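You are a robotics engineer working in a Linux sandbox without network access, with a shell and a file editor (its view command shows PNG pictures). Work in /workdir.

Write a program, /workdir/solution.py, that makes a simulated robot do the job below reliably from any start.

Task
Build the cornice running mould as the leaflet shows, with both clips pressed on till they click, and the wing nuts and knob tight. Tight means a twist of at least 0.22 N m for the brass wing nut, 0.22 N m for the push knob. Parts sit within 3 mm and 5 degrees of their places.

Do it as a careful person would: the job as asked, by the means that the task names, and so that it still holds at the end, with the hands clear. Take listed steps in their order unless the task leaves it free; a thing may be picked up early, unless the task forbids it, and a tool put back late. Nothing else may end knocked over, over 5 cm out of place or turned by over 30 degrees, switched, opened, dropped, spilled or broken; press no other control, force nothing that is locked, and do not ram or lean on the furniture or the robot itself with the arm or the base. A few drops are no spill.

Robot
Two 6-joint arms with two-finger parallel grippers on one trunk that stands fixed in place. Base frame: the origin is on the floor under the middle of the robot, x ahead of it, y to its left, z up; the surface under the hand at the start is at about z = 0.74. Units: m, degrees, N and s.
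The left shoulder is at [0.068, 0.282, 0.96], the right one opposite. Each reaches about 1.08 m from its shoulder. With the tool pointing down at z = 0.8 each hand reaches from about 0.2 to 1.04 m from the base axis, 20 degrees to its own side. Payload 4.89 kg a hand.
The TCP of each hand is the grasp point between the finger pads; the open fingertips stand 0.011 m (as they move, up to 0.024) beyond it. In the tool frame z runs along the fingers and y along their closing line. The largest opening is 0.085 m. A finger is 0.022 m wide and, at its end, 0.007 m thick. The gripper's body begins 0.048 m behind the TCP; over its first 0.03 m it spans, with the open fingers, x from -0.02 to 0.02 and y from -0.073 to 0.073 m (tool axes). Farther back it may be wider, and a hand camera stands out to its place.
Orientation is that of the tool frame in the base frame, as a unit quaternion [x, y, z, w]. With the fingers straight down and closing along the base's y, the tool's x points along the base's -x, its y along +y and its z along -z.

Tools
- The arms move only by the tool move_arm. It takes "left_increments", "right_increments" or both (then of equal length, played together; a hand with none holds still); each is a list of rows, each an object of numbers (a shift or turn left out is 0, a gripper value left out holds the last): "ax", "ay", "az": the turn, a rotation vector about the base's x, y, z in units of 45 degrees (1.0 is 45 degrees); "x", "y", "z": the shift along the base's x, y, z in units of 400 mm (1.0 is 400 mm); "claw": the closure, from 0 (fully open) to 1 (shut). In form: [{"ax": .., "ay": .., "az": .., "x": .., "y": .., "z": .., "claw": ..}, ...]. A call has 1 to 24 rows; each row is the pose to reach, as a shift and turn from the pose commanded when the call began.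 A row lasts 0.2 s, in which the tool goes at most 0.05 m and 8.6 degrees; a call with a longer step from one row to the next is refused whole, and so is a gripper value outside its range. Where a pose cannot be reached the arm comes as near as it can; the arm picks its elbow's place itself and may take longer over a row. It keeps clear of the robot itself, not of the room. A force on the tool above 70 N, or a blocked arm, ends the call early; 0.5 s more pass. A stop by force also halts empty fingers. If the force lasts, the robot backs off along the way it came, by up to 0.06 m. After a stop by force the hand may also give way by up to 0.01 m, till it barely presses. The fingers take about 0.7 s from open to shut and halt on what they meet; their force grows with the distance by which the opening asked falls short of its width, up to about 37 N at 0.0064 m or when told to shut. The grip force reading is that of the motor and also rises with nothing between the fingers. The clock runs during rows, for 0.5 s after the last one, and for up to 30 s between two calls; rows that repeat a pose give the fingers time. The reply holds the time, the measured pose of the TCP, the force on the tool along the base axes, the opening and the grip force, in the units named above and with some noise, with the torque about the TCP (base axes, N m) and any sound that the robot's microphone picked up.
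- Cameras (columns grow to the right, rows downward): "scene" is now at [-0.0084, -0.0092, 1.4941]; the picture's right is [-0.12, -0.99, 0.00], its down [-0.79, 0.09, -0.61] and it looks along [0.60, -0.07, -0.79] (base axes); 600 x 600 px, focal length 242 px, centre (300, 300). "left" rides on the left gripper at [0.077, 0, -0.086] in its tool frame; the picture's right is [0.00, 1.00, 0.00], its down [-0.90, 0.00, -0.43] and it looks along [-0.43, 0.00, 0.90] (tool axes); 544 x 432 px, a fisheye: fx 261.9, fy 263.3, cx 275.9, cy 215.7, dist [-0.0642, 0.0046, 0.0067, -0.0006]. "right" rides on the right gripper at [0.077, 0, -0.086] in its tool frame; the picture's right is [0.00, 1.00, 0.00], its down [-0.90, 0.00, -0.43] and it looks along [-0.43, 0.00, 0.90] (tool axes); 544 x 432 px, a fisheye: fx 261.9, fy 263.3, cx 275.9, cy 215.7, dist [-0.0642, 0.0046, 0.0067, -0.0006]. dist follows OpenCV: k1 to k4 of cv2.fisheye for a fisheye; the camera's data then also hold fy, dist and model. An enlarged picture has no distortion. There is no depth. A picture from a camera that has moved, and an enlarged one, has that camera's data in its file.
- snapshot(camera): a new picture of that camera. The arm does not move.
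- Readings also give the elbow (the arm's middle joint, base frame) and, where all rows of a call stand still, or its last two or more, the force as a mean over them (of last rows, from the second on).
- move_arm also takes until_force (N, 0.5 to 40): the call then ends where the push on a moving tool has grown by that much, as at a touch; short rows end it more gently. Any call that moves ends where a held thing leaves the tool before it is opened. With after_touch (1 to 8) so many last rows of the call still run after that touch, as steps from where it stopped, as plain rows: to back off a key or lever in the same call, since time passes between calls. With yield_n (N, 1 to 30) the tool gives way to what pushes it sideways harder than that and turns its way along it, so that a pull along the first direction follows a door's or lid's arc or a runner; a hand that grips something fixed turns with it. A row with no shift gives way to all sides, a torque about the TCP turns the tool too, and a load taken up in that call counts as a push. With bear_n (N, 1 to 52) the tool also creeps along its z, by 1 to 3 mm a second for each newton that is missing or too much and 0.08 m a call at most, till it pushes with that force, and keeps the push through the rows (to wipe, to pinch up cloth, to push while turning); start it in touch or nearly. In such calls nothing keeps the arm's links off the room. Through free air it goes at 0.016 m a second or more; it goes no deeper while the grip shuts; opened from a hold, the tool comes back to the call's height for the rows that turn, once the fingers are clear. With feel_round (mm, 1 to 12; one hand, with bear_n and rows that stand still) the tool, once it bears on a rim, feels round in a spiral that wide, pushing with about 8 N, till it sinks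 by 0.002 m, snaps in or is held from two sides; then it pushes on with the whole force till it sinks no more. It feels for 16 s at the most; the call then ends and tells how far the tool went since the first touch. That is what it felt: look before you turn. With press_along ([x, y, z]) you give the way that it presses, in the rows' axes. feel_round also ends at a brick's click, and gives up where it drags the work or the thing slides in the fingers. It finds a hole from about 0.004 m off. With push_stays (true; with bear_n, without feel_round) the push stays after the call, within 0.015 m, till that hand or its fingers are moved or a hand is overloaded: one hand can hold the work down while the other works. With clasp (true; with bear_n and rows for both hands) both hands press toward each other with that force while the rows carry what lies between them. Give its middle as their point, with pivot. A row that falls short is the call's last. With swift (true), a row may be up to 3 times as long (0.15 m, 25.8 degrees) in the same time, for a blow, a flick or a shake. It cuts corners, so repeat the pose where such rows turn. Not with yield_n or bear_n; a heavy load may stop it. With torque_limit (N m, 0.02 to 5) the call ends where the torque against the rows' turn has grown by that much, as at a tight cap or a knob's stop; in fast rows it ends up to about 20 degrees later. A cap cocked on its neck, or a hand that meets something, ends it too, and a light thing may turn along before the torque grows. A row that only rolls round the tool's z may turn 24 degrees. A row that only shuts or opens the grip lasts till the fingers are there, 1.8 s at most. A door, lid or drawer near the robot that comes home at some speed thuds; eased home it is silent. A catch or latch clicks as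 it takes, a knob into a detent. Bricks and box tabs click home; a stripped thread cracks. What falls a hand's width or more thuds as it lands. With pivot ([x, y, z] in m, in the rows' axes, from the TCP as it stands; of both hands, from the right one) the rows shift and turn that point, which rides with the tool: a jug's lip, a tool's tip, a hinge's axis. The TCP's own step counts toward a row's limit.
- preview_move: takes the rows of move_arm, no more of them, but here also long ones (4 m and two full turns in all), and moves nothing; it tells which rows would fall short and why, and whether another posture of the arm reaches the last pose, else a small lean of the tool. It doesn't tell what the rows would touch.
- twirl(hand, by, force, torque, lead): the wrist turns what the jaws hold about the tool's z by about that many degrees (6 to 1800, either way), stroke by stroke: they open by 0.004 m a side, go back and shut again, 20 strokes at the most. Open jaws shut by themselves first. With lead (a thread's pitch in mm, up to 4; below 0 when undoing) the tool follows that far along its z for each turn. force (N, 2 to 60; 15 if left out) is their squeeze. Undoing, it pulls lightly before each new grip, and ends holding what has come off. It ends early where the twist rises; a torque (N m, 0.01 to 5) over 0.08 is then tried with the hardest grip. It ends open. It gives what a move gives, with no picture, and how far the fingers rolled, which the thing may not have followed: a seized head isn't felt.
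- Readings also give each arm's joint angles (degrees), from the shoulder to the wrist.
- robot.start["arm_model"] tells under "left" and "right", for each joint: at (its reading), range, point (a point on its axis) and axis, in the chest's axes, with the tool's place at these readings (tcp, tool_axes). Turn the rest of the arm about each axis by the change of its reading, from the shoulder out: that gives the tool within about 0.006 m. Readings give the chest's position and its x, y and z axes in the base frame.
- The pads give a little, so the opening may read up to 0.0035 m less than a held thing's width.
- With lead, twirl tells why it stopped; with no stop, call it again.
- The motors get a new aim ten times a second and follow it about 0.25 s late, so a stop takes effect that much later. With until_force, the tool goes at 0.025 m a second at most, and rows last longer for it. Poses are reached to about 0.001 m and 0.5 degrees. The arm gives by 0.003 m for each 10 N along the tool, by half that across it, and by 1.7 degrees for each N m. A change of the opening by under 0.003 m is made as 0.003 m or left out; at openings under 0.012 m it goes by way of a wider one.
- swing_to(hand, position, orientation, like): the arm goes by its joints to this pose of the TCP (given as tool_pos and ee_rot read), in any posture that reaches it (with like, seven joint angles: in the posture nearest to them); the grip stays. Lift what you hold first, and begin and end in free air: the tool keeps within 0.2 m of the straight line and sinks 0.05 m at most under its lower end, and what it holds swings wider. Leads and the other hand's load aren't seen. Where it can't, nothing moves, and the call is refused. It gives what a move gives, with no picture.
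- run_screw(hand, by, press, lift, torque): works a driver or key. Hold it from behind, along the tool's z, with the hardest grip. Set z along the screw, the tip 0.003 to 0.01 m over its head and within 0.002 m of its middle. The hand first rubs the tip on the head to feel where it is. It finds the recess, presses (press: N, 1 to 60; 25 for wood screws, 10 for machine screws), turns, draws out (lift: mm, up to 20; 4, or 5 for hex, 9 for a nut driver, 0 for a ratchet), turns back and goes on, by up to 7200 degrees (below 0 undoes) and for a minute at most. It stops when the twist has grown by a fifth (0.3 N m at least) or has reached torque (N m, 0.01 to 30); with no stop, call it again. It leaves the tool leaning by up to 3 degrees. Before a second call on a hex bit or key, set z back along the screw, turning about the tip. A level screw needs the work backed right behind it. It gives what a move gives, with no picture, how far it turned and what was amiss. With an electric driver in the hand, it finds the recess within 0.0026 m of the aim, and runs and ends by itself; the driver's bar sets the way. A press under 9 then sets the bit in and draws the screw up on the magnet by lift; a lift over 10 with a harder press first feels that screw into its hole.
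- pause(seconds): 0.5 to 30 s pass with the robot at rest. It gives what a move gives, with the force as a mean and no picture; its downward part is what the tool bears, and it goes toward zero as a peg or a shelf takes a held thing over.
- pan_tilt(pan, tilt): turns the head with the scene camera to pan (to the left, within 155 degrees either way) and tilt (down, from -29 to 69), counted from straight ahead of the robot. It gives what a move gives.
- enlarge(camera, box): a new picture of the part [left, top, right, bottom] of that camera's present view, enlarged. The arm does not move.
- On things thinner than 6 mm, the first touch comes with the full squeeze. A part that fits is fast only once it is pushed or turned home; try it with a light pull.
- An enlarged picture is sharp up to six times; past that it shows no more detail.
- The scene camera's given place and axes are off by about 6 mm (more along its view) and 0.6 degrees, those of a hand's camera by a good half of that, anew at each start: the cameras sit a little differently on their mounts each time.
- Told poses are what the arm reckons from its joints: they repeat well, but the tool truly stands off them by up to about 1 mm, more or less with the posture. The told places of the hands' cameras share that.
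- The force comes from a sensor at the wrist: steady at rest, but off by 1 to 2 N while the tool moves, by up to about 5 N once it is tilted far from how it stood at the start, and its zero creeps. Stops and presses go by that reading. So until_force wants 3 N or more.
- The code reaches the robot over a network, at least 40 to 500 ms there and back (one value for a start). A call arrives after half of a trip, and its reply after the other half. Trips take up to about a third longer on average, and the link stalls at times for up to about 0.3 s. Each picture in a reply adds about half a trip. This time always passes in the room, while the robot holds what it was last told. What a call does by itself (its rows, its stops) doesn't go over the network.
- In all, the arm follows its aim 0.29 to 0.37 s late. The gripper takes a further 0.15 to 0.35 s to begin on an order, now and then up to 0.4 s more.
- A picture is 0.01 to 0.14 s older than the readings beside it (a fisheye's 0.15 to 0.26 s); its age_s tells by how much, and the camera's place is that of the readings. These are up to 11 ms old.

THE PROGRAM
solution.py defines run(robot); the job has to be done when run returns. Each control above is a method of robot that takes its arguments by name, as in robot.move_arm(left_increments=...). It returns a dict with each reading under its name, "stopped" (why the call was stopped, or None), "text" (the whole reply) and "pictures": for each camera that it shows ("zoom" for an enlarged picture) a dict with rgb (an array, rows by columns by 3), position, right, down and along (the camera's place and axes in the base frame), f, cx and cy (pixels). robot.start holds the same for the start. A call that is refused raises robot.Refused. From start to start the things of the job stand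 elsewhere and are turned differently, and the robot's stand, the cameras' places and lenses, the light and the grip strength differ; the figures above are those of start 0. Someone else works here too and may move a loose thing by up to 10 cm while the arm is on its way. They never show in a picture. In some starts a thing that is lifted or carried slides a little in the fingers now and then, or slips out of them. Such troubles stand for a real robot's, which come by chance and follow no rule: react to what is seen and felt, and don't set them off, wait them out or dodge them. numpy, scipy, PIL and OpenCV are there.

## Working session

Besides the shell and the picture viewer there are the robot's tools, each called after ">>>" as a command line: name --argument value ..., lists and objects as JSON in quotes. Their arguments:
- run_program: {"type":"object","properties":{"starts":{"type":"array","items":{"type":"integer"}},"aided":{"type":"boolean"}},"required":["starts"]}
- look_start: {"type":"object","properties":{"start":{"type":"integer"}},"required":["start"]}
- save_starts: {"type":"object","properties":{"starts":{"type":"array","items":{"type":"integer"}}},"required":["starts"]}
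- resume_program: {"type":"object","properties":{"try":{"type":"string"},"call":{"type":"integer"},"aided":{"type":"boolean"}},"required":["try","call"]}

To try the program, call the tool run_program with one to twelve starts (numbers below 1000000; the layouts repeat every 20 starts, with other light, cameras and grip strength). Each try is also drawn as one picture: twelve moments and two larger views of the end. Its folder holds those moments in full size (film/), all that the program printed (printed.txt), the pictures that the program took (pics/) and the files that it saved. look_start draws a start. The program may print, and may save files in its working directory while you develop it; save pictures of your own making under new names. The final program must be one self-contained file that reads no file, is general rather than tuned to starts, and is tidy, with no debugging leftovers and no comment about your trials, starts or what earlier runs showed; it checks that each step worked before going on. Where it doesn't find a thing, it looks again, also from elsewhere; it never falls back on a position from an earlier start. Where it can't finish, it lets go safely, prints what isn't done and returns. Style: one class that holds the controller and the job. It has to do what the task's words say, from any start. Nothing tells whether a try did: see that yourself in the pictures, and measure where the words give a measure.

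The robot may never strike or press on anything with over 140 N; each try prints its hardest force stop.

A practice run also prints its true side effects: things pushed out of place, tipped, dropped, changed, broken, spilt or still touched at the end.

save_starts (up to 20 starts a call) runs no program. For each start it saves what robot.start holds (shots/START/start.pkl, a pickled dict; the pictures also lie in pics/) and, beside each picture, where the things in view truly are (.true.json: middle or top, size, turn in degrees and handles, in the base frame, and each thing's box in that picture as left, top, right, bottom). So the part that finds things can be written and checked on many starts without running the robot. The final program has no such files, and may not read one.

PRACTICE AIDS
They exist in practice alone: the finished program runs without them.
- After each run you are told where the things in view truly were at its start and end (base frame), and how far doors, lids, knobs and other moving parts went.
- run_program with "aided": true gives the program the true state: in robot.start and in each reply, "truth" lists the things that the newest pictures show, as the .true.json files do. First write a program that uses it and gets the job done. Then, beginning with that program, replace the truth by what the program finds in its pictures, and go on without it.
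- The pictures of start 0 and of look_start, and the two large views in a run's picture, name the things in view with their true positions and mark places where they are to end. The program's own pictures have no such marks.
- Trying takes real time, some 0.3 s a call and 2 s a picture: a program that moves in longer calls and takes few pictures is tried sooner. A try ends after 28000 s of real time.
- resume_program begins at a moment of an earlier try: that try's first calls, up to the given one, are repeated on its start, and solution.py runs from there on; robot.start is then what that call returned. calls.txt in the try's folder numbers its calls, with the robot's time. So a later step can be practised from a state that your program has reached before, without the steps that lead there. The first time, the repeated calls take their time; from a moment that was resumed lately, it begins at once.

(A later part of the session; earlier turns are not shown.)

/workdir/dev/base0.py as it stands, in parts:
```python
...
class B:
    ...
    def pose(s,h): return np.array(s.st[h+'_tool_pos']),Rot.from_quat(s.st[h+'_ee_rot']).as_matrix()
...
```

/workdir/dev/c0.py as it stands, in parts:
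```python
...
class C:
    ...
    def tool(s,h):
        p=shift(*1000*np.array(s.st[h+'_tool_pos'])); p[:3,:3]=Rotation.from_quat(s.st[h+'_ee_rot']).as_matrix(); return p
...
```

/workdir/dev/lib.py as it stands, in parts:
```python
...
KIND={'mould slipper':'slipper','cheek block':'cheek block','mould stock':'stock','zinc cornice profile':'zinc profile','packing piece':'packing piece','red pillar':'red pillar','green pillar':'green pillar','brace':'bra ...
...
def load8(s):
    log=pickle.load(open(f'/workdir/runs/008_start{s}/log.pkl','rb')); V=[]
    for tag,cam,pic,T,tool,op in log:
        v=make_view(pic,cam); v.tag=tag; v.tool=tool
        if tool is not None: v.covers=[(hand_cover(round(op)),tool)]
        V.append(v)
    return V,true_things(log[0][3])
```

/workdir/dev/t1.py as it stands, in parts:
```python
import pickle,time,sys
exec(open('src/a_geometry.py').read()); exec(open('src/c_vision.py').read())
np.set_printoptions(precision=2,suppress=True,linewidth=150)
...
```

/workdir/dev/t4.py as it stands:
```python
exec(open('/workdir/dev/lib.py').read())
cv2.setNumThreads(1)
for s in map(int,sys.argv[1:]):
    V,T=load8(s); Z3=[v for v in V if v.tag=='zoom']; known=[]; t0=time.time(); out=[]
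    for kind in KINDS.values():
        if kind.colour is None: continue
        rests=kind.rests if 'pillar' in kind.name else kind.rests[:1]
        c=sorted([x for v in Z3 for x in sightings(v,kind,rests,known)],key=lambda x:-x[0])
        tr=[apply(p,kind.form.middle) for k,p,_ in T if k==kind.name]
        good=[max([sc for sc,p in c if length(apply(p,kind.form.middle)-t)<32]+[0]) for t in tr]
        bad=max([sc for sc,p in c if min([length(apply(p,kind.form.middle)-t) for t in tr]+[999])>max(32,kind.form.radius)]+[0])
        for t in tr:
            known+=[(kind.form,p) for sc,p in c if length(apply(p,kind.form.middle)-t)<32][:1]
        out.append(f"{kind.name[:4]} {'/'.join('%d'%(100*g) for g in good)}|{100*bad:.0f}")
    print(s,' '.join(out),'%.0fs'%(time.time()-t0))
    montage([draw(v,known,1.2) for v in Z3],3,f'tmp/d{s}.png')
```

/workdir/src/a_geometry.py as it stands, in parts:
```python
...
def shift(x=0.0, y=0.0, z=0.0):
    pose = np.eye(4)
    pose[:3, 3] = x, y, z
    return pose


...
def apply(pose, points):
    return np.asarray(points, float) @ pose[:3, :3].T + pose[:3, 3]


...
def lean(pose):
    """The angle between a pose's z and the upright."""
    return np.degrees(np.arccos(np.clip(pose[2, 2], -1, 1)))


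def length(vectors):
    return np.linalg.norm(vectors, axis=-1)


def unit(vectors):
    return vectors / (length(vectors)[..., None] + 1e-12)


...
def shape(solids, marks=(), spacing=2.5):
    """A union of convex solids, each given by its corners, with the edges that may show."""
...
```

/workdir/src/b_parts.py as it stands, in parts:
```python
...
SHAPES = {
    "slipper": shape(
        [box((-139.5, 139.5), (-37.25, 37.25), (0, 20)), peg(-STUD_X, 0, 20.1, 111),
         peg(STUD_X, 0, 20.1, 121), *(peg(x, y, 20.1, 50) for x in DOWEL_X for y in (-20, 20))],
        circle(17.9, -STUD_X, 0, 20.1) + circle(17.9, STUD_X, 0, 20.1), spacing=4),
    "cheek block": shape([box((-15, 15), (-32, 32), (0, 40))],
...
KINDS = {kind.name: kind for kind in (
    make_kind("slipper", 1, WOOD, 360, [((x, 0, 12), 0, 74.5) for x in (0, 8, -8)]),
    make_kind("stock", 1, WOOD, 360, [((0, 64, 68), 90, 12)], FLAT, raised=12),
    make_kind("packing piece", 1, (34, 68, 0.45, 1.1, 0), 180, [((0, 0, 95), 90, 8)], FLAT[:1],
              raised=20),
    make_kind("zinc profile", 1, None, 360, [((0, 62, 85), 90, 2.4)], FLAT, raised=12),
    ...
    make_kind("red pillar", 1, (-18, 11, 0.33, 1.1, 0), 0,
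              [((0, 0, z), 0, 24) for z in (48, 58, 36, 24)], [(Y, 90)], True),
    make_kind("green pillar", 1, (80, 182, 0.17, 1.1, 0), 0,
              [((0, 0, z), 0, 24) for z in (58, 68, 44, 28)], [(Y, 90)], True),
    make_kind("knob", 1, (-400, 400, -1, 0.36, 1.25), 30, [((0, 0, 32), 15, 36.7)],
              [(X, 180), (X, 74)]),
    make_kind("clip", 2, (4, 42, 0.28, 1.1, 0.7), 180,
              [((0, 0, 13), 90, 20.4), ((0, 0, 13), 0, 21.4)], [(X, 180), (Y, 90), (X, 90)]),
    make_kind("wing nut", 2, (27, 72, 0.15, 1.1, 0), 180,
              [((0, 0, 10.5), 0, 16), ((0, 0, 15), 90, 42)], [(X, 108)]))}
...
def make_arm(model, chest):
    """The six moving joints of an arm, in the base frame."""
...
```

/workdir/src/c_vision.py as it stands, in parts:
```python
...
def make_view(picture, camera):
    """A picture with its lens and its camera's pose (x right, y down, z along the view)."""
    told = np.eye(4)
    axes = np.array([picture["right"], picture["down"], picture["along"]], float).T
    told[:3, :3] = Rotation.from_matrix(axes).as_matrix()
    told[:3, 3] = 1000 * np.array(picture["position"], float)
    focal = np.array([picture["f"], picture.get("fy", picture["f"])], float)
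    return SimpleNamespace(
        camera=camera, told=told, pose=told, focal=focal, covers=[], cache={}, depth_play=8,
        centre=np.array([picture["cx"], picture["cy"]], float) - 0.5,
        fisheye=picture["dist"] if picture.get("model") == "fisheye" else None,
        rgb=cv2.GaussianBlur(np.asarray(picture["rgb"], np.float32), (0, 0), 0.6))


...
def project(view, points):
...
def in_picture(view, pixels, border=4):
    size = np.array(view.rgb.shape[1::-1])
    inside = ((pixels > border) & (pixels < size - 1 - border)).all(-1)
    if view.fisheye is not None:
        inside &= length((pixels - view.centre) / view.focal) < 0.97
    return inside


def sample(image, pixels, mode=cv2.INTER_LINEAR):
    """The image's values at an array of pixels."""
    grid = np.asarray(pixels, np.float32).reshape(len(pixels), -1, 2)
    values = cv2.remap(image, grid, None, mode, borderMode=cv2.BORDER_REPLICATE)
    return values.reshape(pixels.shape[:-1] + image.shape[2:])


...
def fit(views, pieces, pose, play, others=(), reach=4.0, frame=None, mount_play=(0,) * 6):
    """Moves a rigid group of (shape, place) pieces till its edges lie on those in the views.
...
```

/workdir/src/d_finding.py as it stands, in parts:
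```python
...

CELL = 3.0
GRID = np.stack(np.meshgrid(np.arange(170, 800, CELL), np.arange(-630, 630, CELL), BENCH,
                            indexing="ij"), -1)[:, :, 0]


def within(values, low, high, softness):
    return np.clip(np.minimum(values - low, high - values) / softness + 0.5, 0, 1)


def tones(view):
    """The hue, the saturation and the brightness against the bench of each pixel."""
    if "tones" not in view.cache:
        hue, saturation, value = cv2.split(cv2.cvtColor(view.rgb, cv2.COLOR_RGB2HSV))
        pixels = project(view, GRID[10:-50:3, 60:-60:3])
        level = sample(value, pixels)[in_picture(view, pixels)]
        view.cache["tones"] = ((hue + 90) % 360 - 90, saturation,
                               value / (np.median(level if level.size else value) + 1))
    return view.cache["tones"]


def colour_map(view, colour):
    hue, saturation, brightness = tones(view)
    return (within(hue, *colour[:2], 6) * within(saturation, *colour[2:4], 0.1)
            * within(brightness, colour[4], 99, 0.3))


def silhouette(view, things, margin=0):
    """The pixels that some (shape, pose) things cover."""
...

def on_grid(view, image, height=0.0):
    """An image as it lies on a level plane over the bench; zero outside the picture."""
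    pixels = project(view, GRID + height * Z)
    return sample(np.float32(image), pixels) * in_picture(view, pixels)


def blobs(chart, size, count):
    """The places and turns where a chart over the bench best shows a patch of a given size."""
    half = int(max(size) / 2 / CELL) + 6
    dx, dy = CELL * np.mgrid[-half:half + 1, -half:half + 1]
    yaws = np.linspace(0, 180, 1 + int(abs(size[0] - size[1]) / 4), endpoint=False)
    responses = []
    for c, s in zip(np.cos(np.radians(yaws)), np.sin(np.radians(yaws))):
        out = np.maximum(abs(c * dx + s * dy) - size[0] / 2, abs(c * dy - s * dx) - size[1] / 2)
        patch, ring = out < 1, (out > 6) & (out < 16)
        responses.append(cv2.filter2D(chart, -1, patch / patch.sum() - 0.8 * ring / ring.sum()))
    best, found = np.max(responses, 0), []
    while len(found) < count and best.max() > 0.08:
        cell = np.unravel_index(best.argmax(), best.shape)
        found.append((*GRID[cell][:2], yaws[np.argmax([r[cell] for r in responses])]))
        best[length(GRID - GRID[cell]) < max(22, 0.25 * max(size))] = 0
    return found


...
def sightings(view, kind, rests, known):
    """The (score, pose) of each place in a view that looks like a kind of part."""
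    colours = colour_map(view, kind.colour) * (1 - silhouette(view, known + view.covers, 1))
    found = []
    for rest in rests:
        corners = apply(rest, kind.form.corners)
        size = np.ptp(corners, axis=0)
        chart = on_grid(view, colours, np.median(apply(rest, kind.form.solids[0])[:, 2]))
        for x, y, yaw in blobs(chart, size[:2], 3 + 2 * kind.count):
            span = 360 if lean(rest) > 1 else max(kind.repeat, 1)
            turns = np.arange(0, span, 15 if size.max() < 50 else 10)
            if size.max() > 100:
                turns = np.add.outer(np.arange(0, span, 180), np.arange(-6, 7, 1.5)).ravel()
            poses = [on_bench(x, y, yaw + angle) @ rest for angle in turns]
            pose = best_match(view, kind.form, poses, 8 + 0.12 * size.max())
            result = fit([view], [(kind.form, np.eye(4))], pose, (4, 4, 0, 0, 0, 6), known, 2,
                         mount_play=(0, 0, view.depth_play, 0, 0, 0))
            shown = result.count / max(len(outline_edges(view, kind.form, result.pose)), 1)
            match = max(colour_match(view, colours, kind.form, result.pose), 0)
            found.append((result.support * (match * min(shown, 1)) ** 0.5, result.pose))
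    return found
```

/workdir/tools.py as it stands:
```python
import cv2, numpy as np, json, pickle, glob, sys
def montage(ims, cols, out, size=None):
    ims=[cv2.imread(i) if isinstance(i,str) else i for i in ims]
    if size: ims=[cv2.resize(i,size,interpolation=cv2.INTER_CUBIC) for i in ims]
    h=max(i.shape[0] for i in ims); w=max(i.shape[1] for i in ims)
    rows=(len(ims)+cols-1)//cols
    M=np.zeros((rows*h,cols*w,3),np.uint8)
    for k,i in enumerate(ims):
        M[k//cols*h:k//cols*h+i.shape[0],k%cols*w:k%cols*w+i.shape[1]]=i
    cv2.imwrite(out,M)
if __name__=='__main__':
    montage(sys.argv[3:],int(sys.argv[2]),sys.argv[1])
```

View /workdir/tmp/a.png

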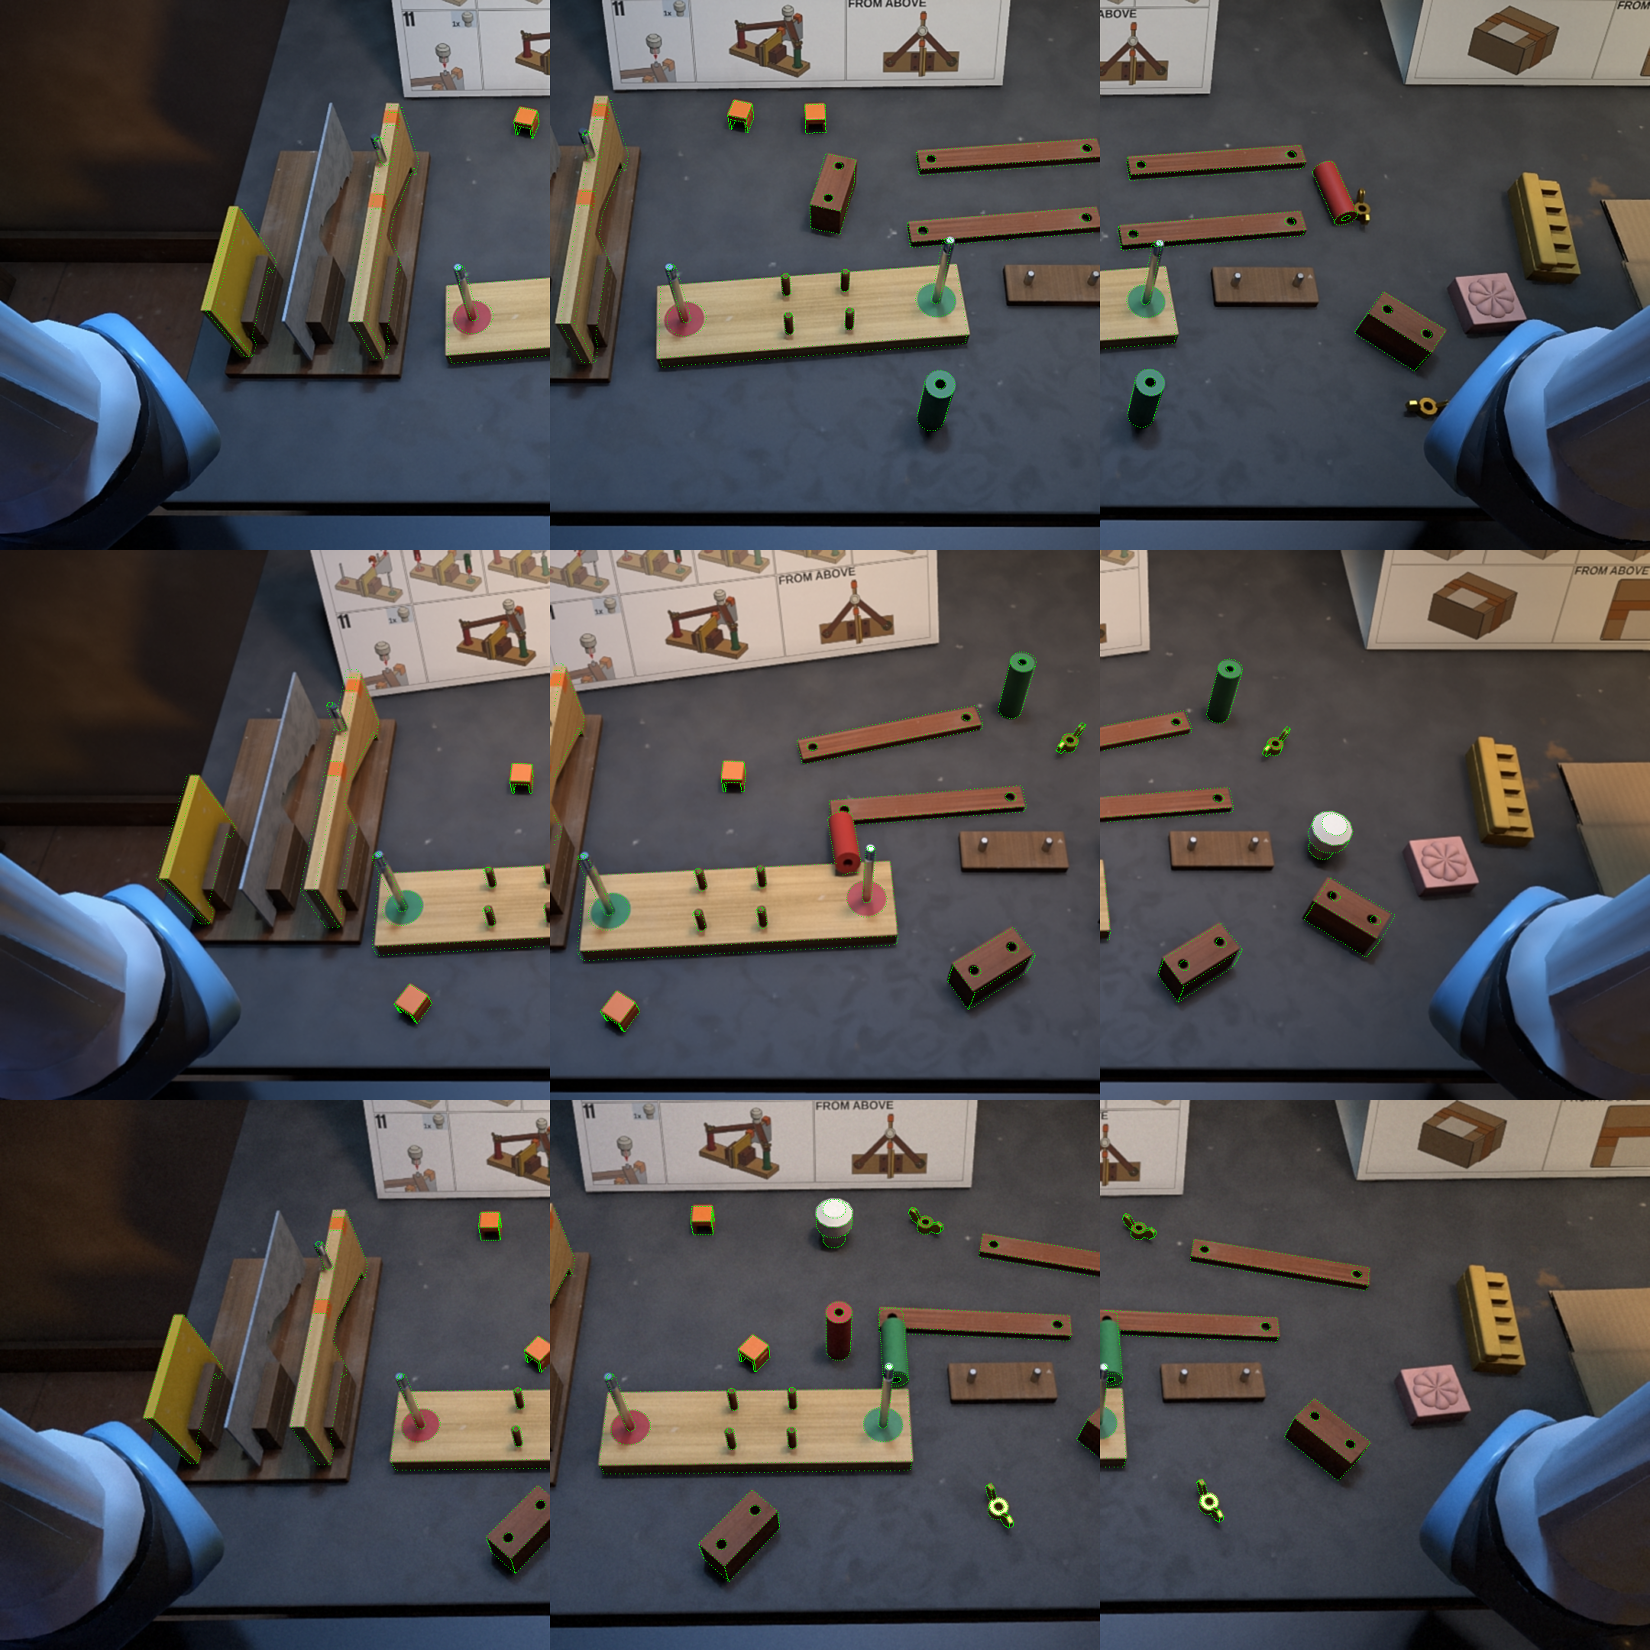

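```bash
cd /workdir && python3 - <<'E'
s=open('src/d_finding.py').read()
s=s.replace("3 + 2 * kind.count):","4 + int(400 / size.max())):")
s=s.replace("""            result = fit([view], [(kind.form, np.eye(4))], pose, (4, 4, 0, 0, 0, 6), known, 2,
                         mount_play=(0, 0, view.depth_play, 0, 0, 0))
""","""            tilt = 8 * (lean(rest) > 1)
            result = fit([view], [(kind.form, np.eye(4))], pose, (4, 4, 0, tilt, tilt, 6), known, 2,
                         mount_play=(3, 3, 6, 0, 0, 0))
""")
open('src/d_finding.py','w').write(s)
s=open('src/c_vision.py').read()
s=s.replace(' depth_play=8,','')
open('src/c_vision.py','w').write(s)
s=open('src/b_parts.py').read()
s=s.replace("[(Y, 90)], True)","[(Y, 90), (Y, 78)], True)")
open('src/b_parts.py','w').write(s)
E
cat > dev/t5.py <<'E'
exec(open('/workdir/dev/lib.py').read())
cv2.setNumThreads(1)
cal=pickle.load(open('tmp/cal.pkl','rb'))[0]
for s in map(int,sys.argv[1:]):
    V,T=load8(s); out=[]; t0=time.time()
    for i,v in enumerate(V):
        if v.tag in KIND and KINDS[KIND[v.tag]].colour:
            v.pose=v.told@cal[s,v.camera]; kind=KINDS[KIND[v.tag]]
            rests=kind.rests if 'pillar' in kind.name else kind.rests[:1]
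            known=[(SHAPES[k],p) for k,p,t in T if k!=kind.name and t<5]
            c=sorted(sightings(v,kind,rests,known),key=lambda x:-x[0])
            tr=[apply(p,kind.form.middle) for k,p,_ in T if k==kind.name]
            t=min(tr,key=lambda t:length((t-v.tool[:3,3])[:2]))
            good=max([sc for sc,p in c if length(apply(p,kind.form.middle)-t)<15]+[0])
            bad=max([sc for sc,p in c if min([length(apply(p,kind.form.middle)-t) for t in tr]+[999])>max(32,kind.form.radius)]+[0])
            out.append(f"{kind.name[:2]}{100*good:.0f}|{100*bad:.0f}"+(f'(#{i})' if good<.5 or bad>.55 else ''))
    print(s,' '.join(out),'%.0fs'%(time.time()-t0))
E
export OMP_NUM_THREADS=1 OPENBLAS_NUM_THREADS=1; (python3 dev/t4.py 20 22 34 37 26; python3 dev/t5.py 20 21 22 23) > tmp/o1 & python3 dev/t5.py 24 26 27 29 31 33 34 37; wait; cat tmp/o1
```

```text
24 ch73|22 gr75|29 cl76|42 cl74|47 wi0|50(#12) ch77|33 re82|30 br85|0 br83|22 wi68|25 kn62|38 7s
26 ch69|26 br82|0 gr71|6 cl56|49 wi0|37(#12) ch87|34 re87|36 br87|20 cl85|62(#19) wi84|33 kn81|36 7s
27 ch83|35 re89|33 br89|0 cl82|55(#11) cl83|48 wi78|50 ch84|40 gr84|17 br87|0 wi72|36 kn73|21 8s
29 ch84|23 br86|0 cl58|46 ch81|28 re0|30(#15) gr83|8 br60|0 cl77|39 wi83|34 wi0|33(#20) kn73|34 7s
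31 ch76|34 re79|5 gr76|10 wi75|24 ch80|31 br84|26 br87|0 cl80|44 cl65|40 wi0|44(#20) kn0|24(#21) 8s
33 ch82|36 ch85|42 re83|18 br76|33 gr69|9 cl72|50 cl58|29 kn69|42 br86|27 wi70|22 wi78|41 7s
34 ch85|38 ch85|32 cl0|51(#10) cl73|44 re81|17 br84|0 gr63|12 br87|0 wi0|49(#19) wi82|31 kn0|28(#21) 8s
37 ch76|20 cl72|38 cl70|43 wi70|50 kn62|35 ch82|39 re74|18 br85|0 gr84|13 br86|0 wi81|49 8s
20 slip 78|20 stoc 71|14 pack 76|19 brac 88/88|50 chee 71/87|27 red  84|28 gree 87|54 knob 59|36 clip 67/58|43 wing 81/79|35 14s
22 slip 74|19 stoc 65|15 pack 76|22 brac 75/87|48 chee 82/87|29 red  47|20 gree 87|34 knob 60|34 clip 67/78|45 wing 75/0|32 17s
34 slip 76|20 stoc 70|16 pack 78|27 brac 77/84|52 chee 86/87|34 red  89|29 gree 51|12 knob 60|26 clip 71/63|44 wing 76/79|36 14s
37 slip 77|19 stoc 66|14 pack 74|22 brac 87/90|42 chee 66/92|25 red  89|29 gree 86|32 knob 0|36 clip 75/69|45 wing 66/0|37 15s
26 slip 80|21 stoc 76|19 pack 53|28 brac 89/89|47 chee 87/91|31 red  88|27 gree 77|20 knob 71|33 clip 20/69|46 wing 69/78|38 13s
20 ch81|23 re75|21 br83|24 cl65|48 cl78|47 ch83|32 br87|13 gr83|22 wi81|37 wi83|35 kn0|30(#21) 7s
21 ch84|35 re85|18 cl82|50 wi66|39 ch87|28 br87|0 gr79|2 br88|0 cl76|58(#19) wi75|38 kn76|33 7s
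22 ch85|29 cl76|53 wi69|45 ch79|23 re46|29(#15) br79|0 gr69|15 br83|0 cl65|25 wi75|29 kn66|30 7s
23 ch81|18 cl80|50 cl78|48 wi0|54(#11) kn63|47 ch85|28 re84|34 br87|0 gr80|19 br83|0 wi80|48 7s
```

```bash
cd /workdir && python3 - <<'E'
exec(open('dev/lib.py').read())
cal=pickle.load(open('tmp/cal.pkl','rb'))[0]
ims=[]
for s,i in ((24,12),(26,12),(29,15),(29,20),(31,20),(31,21),(34,10),(34,19),(34,21),(20,21),(23,11),(26,19)):
    V,T=load8(s); v=V[i]; v.pose=v.told@cal[s,v.camera]; kind=KINDS[KIND[v.tag]]
    im=v.rgb[...,::-1].astype('u1').copy(); c=colour_map(v,kind.colour)
    e=cv2.Canny((c>.5).astype('u1')*255,50,100); im[e>0]=(255,0,255); ims.append(im)
montage(ims,4,'tmp/a.png',size=(435,345))
E
```

```text
(no output)
```

View /workdir/tmp/a.png

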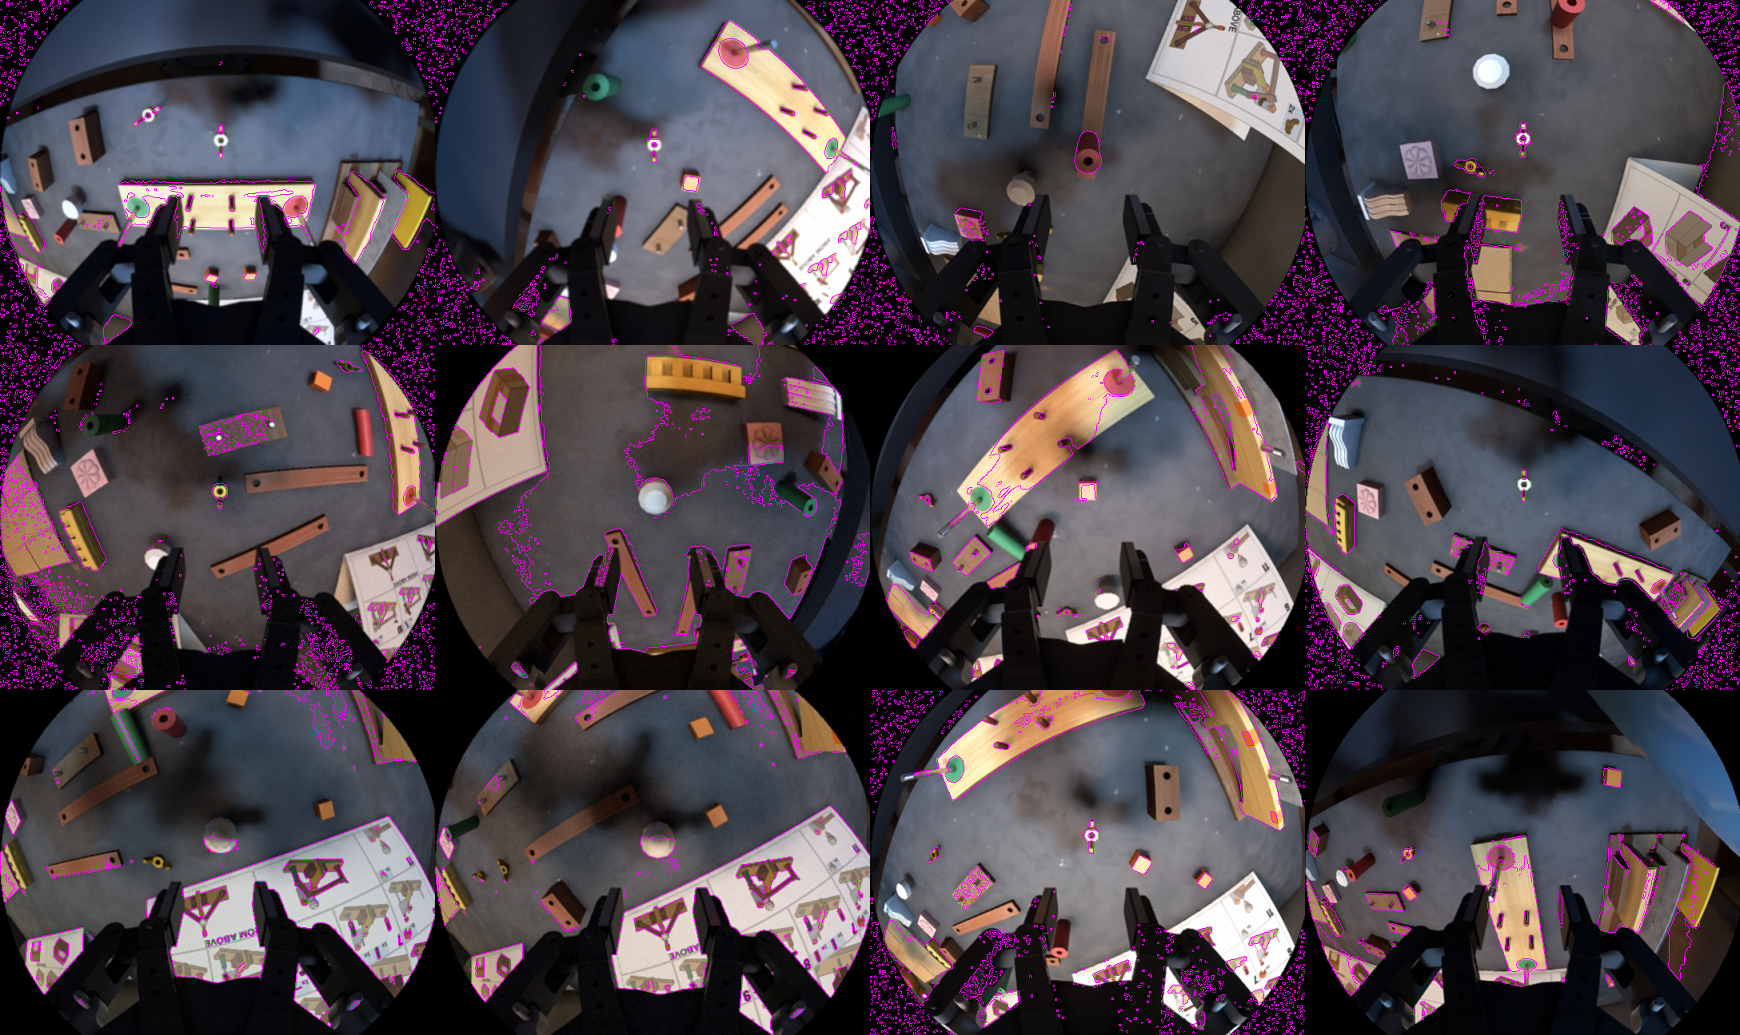

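```bash
cd /workdir && python3 - <<'E'
exec(open('dev/lib.py').read())
for s in (0,7):
    st=pickle.load(open(f'shots/{s}/start.pkl','rb'))
    chest=shift(*1000*np.array(st['chest position'])); chest[:3,:3]=np.array(st['chest axes']).T
    a=make_arm(st['arm_model']['left'],chest)
    print(a.limits.T,'\n',a.at,'\n',np.hstack([a.points,a.axes]),a.tool[:3,3],st['head pan, tilt'],st['pictures']['scene']['position'])
print([k for k in st])
for s in range(20):
    T=json.load(open(f'shots/{s}/pics/000_scene.true.json')); T=T if isinstance(T,list) else T['things']
    st=pickle.load(open(f'shots/{s}/start.pkl','rb'))
    print(s,[(t['centre'][:2],t['yaw']) for t in T if t['name'] in('mould slipper','mould stock')],st['chest position'],st['head pan, tilt'])
E
ls runs/008_start37 runs/008_start37/film
```

```text
[[-170.  -95.    2.  -66. -170. -175.]
 [ 170.  112.  164.  273.  170.  175.]] 
 [ -3.36   9.88  96.64 106.54  89.99  -3.36] 
 [[  60.08  419.99  960.1     0.      0.     -1.  ]
 [  68.16  282.19  960.1    -0.06    1.      0.  ]
 [ 133.28  417.27 1378.8    -0.06    1.      0.  ]
 [ 508.49  439.2  1267.3     0.06   -1.      0.  ]
 [ 515.86  312.4  1267.3     1.      0.06    0.  ]
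 [ 615.76  318.28 1167.4    -0.      0.      1.  ]] [ 615.76  318.18 1025.3 ] [-6.7, 52.6] [-0.01 -0.01  1.49]
[[-170.  -95.    2.  -66. -170. -175.]
 [ 170.  112.  164.  273.  170.  175.]] 
 [ -1.41   4.71 102.09 106.84  89.98  -1.42] 
 [[  60.18  419.89  960.1     0.      0.     -1.  ]
 [  63.56  281.89  960.1    -0.02    1.      0.  ]
 [  95.28  413.78 1383.7    -0.02    1.      0.  ]
 [ 470.38  422.91 1270.3     0.02   -1.      0.  ]
 [ 473.46  296.01 1270.3     1.      0.02    0.  ]
 [ 573.56  298.39 1170.4    -0.      0.      1.  ]] [ 573.66  298.29 1028.4 ] [3.6, 60.7] [-0.02  0.    1.48]
['stopped', 'text', 'clock', 'left_tool_pos', 'left_ee_rot', 'left_wrist_force', 'left_moment', 'left_opening', 'left_grip_force', 'left_joint angles', 'left_elbow', 'right_tool_pos', 'right_ee_rot', 'right_wrist_force', 'right_moment', 'right_opening', 'right_grip_force', 'right_joint angles', 'right_elbow', 'chest position', 'chest axes', 'head pan, tilt', 'pictures', 'arm_model']
0 [([0.294, 0.014], 108.0), ([0.435, 0.21], -90.0)] [0.0, -0.0, 0.9601] [-6.7, 52.6]
1 [([0.386, -0.009], 82.0), ([0.435, 0.21], -90.0)] [0.0001, 0.0002, 0.9601] [-0.7, 58.9]
2 [([0.342, 0.085], 93.0), ([0.435, 0.26], -90.0)] [0.0001, -0.0001, 0.9601] [-2.0, 59.7]
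3 [([0.287, 0.119], -104.0), ([0.435, 0.31], -90.0)] [0.0002, 0.0002, 0.9601] [4.3, 67.8]
4 [([0.365, 0.053], -92.0), ([0.435, 0.26], -90.0)] [0.0, 0.0, 0.9599] [-0.6, 66.7]
5 [([0.363, 0.078], -84.0), ([0.435, 0.26], -90.0)] [0.0, 0.0001, 0.96] [0.1, 54.9]
6 [([0.441, 0.196], 4.0), ([0.435, 0.36], -90.0)] [0.0, -0.0002, 0.9601] [14.4, 56.8]
7 [([0.355, 0.06], -90.0), ([0.435, 0.26], -90.0)] [0.0001, -0.0001, 0.9601] [3.6, 60.7]
8 [([0.347, 0.024], -94.0), ([0.435, 0.21], -90.0)] [-0.0001, 0.0001, 0.96] [-1.7, 65.9]
9 [([0.44, 0.224], -14.0), ([0.435, 0.36], -90.0)] [0.0003, -0.0001, 0.96] [11.7, 59.0]
10 [([0.366, 0.07], 76.0), ([0.435, 0.26], -90.0)] [0.0, -0.0001, 0.9598] [6.3, 54.5]
11 [([0.441, 0.099], -174.0), ([0.435, 0.26], -90.0)] [-0.0, 0.0002, 0.96] [2.2, 60.1]
12 [([0.318, 0.017], 69.0), ([0.435, 0.21], -90.0)] [-0.0001, 0.0001, 0.9599] [1.6, 62.8]
13 [([0.467, 0.16], -1.0), ([0.435, 0.31], -90.0)] [-0.0, 0.0001, 0.9601] [8.8, 58.3]
14 [([0.355, 0.06], -90.0), ([0.435, 0.26], -90.0)] [0.0, 0.0001, 0.9601] [5.6, 59.5]
15 [([0.358, 0.06], -91.0), ([0.435, 0.26], -90.0)] [0.0001, 0.0, 0.9599] [6.0, 58.9]
16 [([0.306, 0.058], 78.0), ([0.435, 0.26], -90.0)] [0.0001, 0.0001, 0.96] [-1.5, 61.6]
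17 [([0.37, 0.012], -85.0), ([0.435, 0.21], -90.0)] [-0.0, -0.0, 0.9599] [-9.1, 54.7]
18 [([0.368, 0.072], -87.0), ([0.435, 0.26], -90.0)] [0.0001, 0.0002, 0.9601] [3.8, 59.5]
19 [([0.311, 0.069], -84.0), ([0.435, 0.26], -90.0)] [-0.0001, -0.0002, 0.9597] [6.2, 60.6]
runs/008_start37:
arm.pkl
calls.txt
film
film.png
log.pkl
pics
printed.txt
solution.py

runs/008_start37/film:
00_0s.png
01_8s.png
02_14s.png
03_27s.png
04_34s.png
05_45s.png
06_52s.png
07_62s.png
08_69s.png
09_84s.png
10_90s.png
11_97s.png
```

```bash
cd /workdir && python3 - <<'E'
s=open('src/d_finding.py').read()
s=s.replace('''CELL = 3.0
''','''CELL = 2.0
''')
s=s.replace('''        pixels = project(view, GRID[10:-50:3, 60:-60:3])
        level = sample(value, pixels)[in_picture(view, pixels)]
        view.cache["tones"] = ((hue + 90) % 360 - 90, saturation,
                               value / (np.median(level if level.size else value) + 1))
''','''        view.cache["tones"] = (hue + 90) % 360 - 90, saturation, value / bench_colour(view).max()
''')
s=s.replace('''def tones(view):''','''def bench_colour(view):
    pixels = project(view, GRID[15:-80:4, 90:-90:4])
    shown = in_picture(view, pixels) & (sample(silhouette(view, view.covers), pixels) == 0)
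    return 1 + np.median(sample(view.rgb, pixels)[shown] if shown.any() else view.rgb[0], axis=0)


def tones(view):''')
s=s.replace('''    hue, saturation, brightness = tones(view)
    return (within(hue, *colour[:2], 6) * within(saturation, *colour[2:4], 0.1)
            * within(brightness, colour[4], 99, 0.3))
''','''    """How well each pixel has a colour; a light colour may also be washed out by glare."""
    hue, saturation, brightness = tones(view)
    match = (within(hue, *colour[:2], 6) * within(saturation, *colour[2:4], 0.1)
             * within(brightness, colour[4], 99, 0.1 + 0.6 * colour[4]))
    glare = within(view.rgb[..., :2].min(2), 215, 999, 30) * (colour[4] > 0)
    return np.maximum(match, 0.9 * glare)
''')
s=s.replace('''def on_grid(view, image, height=0.0):
    """An image as it lies on a level plane over the bench; zero outside the picture."""
    pixels = project(view, GRID + height * Z)
''','''def on_grid(view, image, grid):
    """An image's values at a grid of points; zero outside the picture."""
    pixels = project(view, grid)
''')
s=s.replace('''                            indexing="ij"), -1)[:, :, 0]
''','''                            indexing="ij"), -1)[:, :, 0]
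COARSE = GRID[::2, ::2]
''')
s=s.replace('''    half = int(max(size) / 2 / CELL) + 6
    dx, dy = CELL * np.mgrid''','''    half = int(max(size) / 4 / CELL) + 5
    dx, dy = 2 * CELL * np.mgrid''')
s=s.replace("(*GRID[cell][:2]","(*COARSE[cell][:2]").replace("length(GRID - GRID[cell])","length(COARSE - COARSE[cell])")
s=s.replace('''        chart = on_grid(view, colours, np.median(apply(rest, kind.form.solids[0])[:, 2]))
''','''        grid = COARSE + Z * np.median(apply(rest, kind.form.solids[0])[:, 2])
        chart = on_grid(view, colours, grid) * (unit(view.pose[:3, 3] - grid)[..., 2] > 0.68)
''')
s+='''

def clutter_map(views, known):
    """A cautious guess at the height of whatever is neither bare bench nor a known thing."""
    bare, pale = np.zeros((2, *GRID.shape[:2]), bool)
    for view in views:
        red, green, blue = cv2.split(cv2.blur(view.rgb, (3, 3)) / bench_colour(view))
        warmth, brightness = (red + 0.1) / (blue + 0.1), np.maximum(red, green)
        plain = (warmth > 0.55) & (warmth < 1.45) & (brightness > 0.3) & (brightness < 1.6)
        bare |= on_grid(view, plain | silhouette(view, known, 6), GRID) > 0.5
        pale |= on_grid(view, (brightness > 1.6) & (warmth > 0.9), GRID) > 0.5
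    taken = ndimage.binary_opening(~bare, iterations=2, border_value=1)
    taken = ndimage.binary_closing(taken, iterations=3, border_value=1)
    boards = ndimage.binary_fill_holes(ndimage.binary_closing(pale & taken, border_value=1,
                                                              iterations=12))
    slopes = np.minimum(2 * CELL * ndimage.distance_transform_edt(boards), 280)
    return np.float32(np.maximum(40 * taken, slopes))
'''
open('src/d_finding.py','w').write(s)
s=open('src/b_parts.py').read()
s=s.replace("(-400, 400, -1, 0.36, 1.25)","(-400, 400, -1, 0.42, 1.45)").replace("(27, 72, 0.15, 1.1, 0)","(25, 72, 0.15, 1.1, 0.1)").replace("[((0, 0, 13), 90, 20.4), ((0, 0, 13), 0, 21.4)]","[((0, 0, 11), 90, 20.4), ((0, 0, 11), 0, 21.4)]")
open('src/b_parts.py','w').write(s)
E
cat > dev/t6.py <<'E'
exec(open('/workdir/dev/lib.py').read())
cal=pickle.load(open('tmp/cal.pkl','rb'))[0]; ims=[]
for s in (20,21,22,23,24,26,27,29,31,33,34,37):
    V,T=load8(s); Z3=[v for v in V if v.tag in('zoom','scene')]
    for v in Z3: v.pose=v.told@cal[s,'scene']
    h=clutter_map(Z3,[(SHAPES[k],p) for k,p,t in T])
    ims.append(cv2.applyColorMap(np.uint8(np.sqrt(h/280)*255)[::-1,::-1].copy(),cv2.COLORMAP_VIRIDIS))
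montage(ims,3,'tmp/a.png',size=(504,252))
E
export OMP_NUM_THREADS=1 OPENBLAS_NUM_THREADS=1; (python3 dev/t6.py; python3 dev/t4.py 20 22 37) > tmp/o1 2>&1 & python3 dev/t5.py 20 23 24 26 29 31 34; wait; cat tmp/o1
```

```text
20 ch82|24 re75|0 br83|31 cl65|41 cl78|47 ch84|20 br87|7 gr83|22 wi81|39 wi83|34 kn49|27(#21) 6s
23 ch81|19 cl75|36 cl78|41 wi75|36 kn53|35 ch85|28 re84|6 br87|0 gr81|11 br83|0 wi82|25 6s
24 ch72|22 gr75|27 cl76|31 cl74|39 wi54|13 ch78|33 re82|31 br85|0 br83|22 wi74|15 kn59|30 6s
26 ch69|26 br82|0 gr71|6 cl57|43 wi62|18 ch87|32 re88|39 br87|8 cl86|36 wi84|33 kn76|35 6s
29 ch85|15 br86|0 cl72|44 ch82|32 re19|8(#15) gr83|8 br60|0 cl77|21 wi82|38 wi75|35 kn70|25 5s
31 ch76|25 re78|3 gr76|15 wi74|13 ch80|31 br84|22 br86|0 cl70|44 cl65|21 wi75|39 kn75|30 6s
34 ch85|39 ch85|26 cl66|49 cl73|37 re81|16 br84|0 gr65|21 br86|0 wi63|30 wi83|21 kn0|26(#21) 6s
20 slip 78|20 stoc 70|12 pack 77|19 brac 88/88|50 chee 71/86|27 red  84|28 gree 87|53 knob 58|34 clip 68/79|41 wing 82/80|34 11s
22 slip 74|18 stoc 64|15 pack 76|22 brac 76/87|48 chee 82/88|29 red  48|18 gree 86|32 knob 59|30 clip 67/79|46 wing 78/0|34 11s
37 slip 78|19 stoc 67|14 pack 74|23 brac 87/90|42 chee 63/93|25 red  89|25 gree 87|33 knob 0|35 clip 75/69|45 wing 0/68|39 11s
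```

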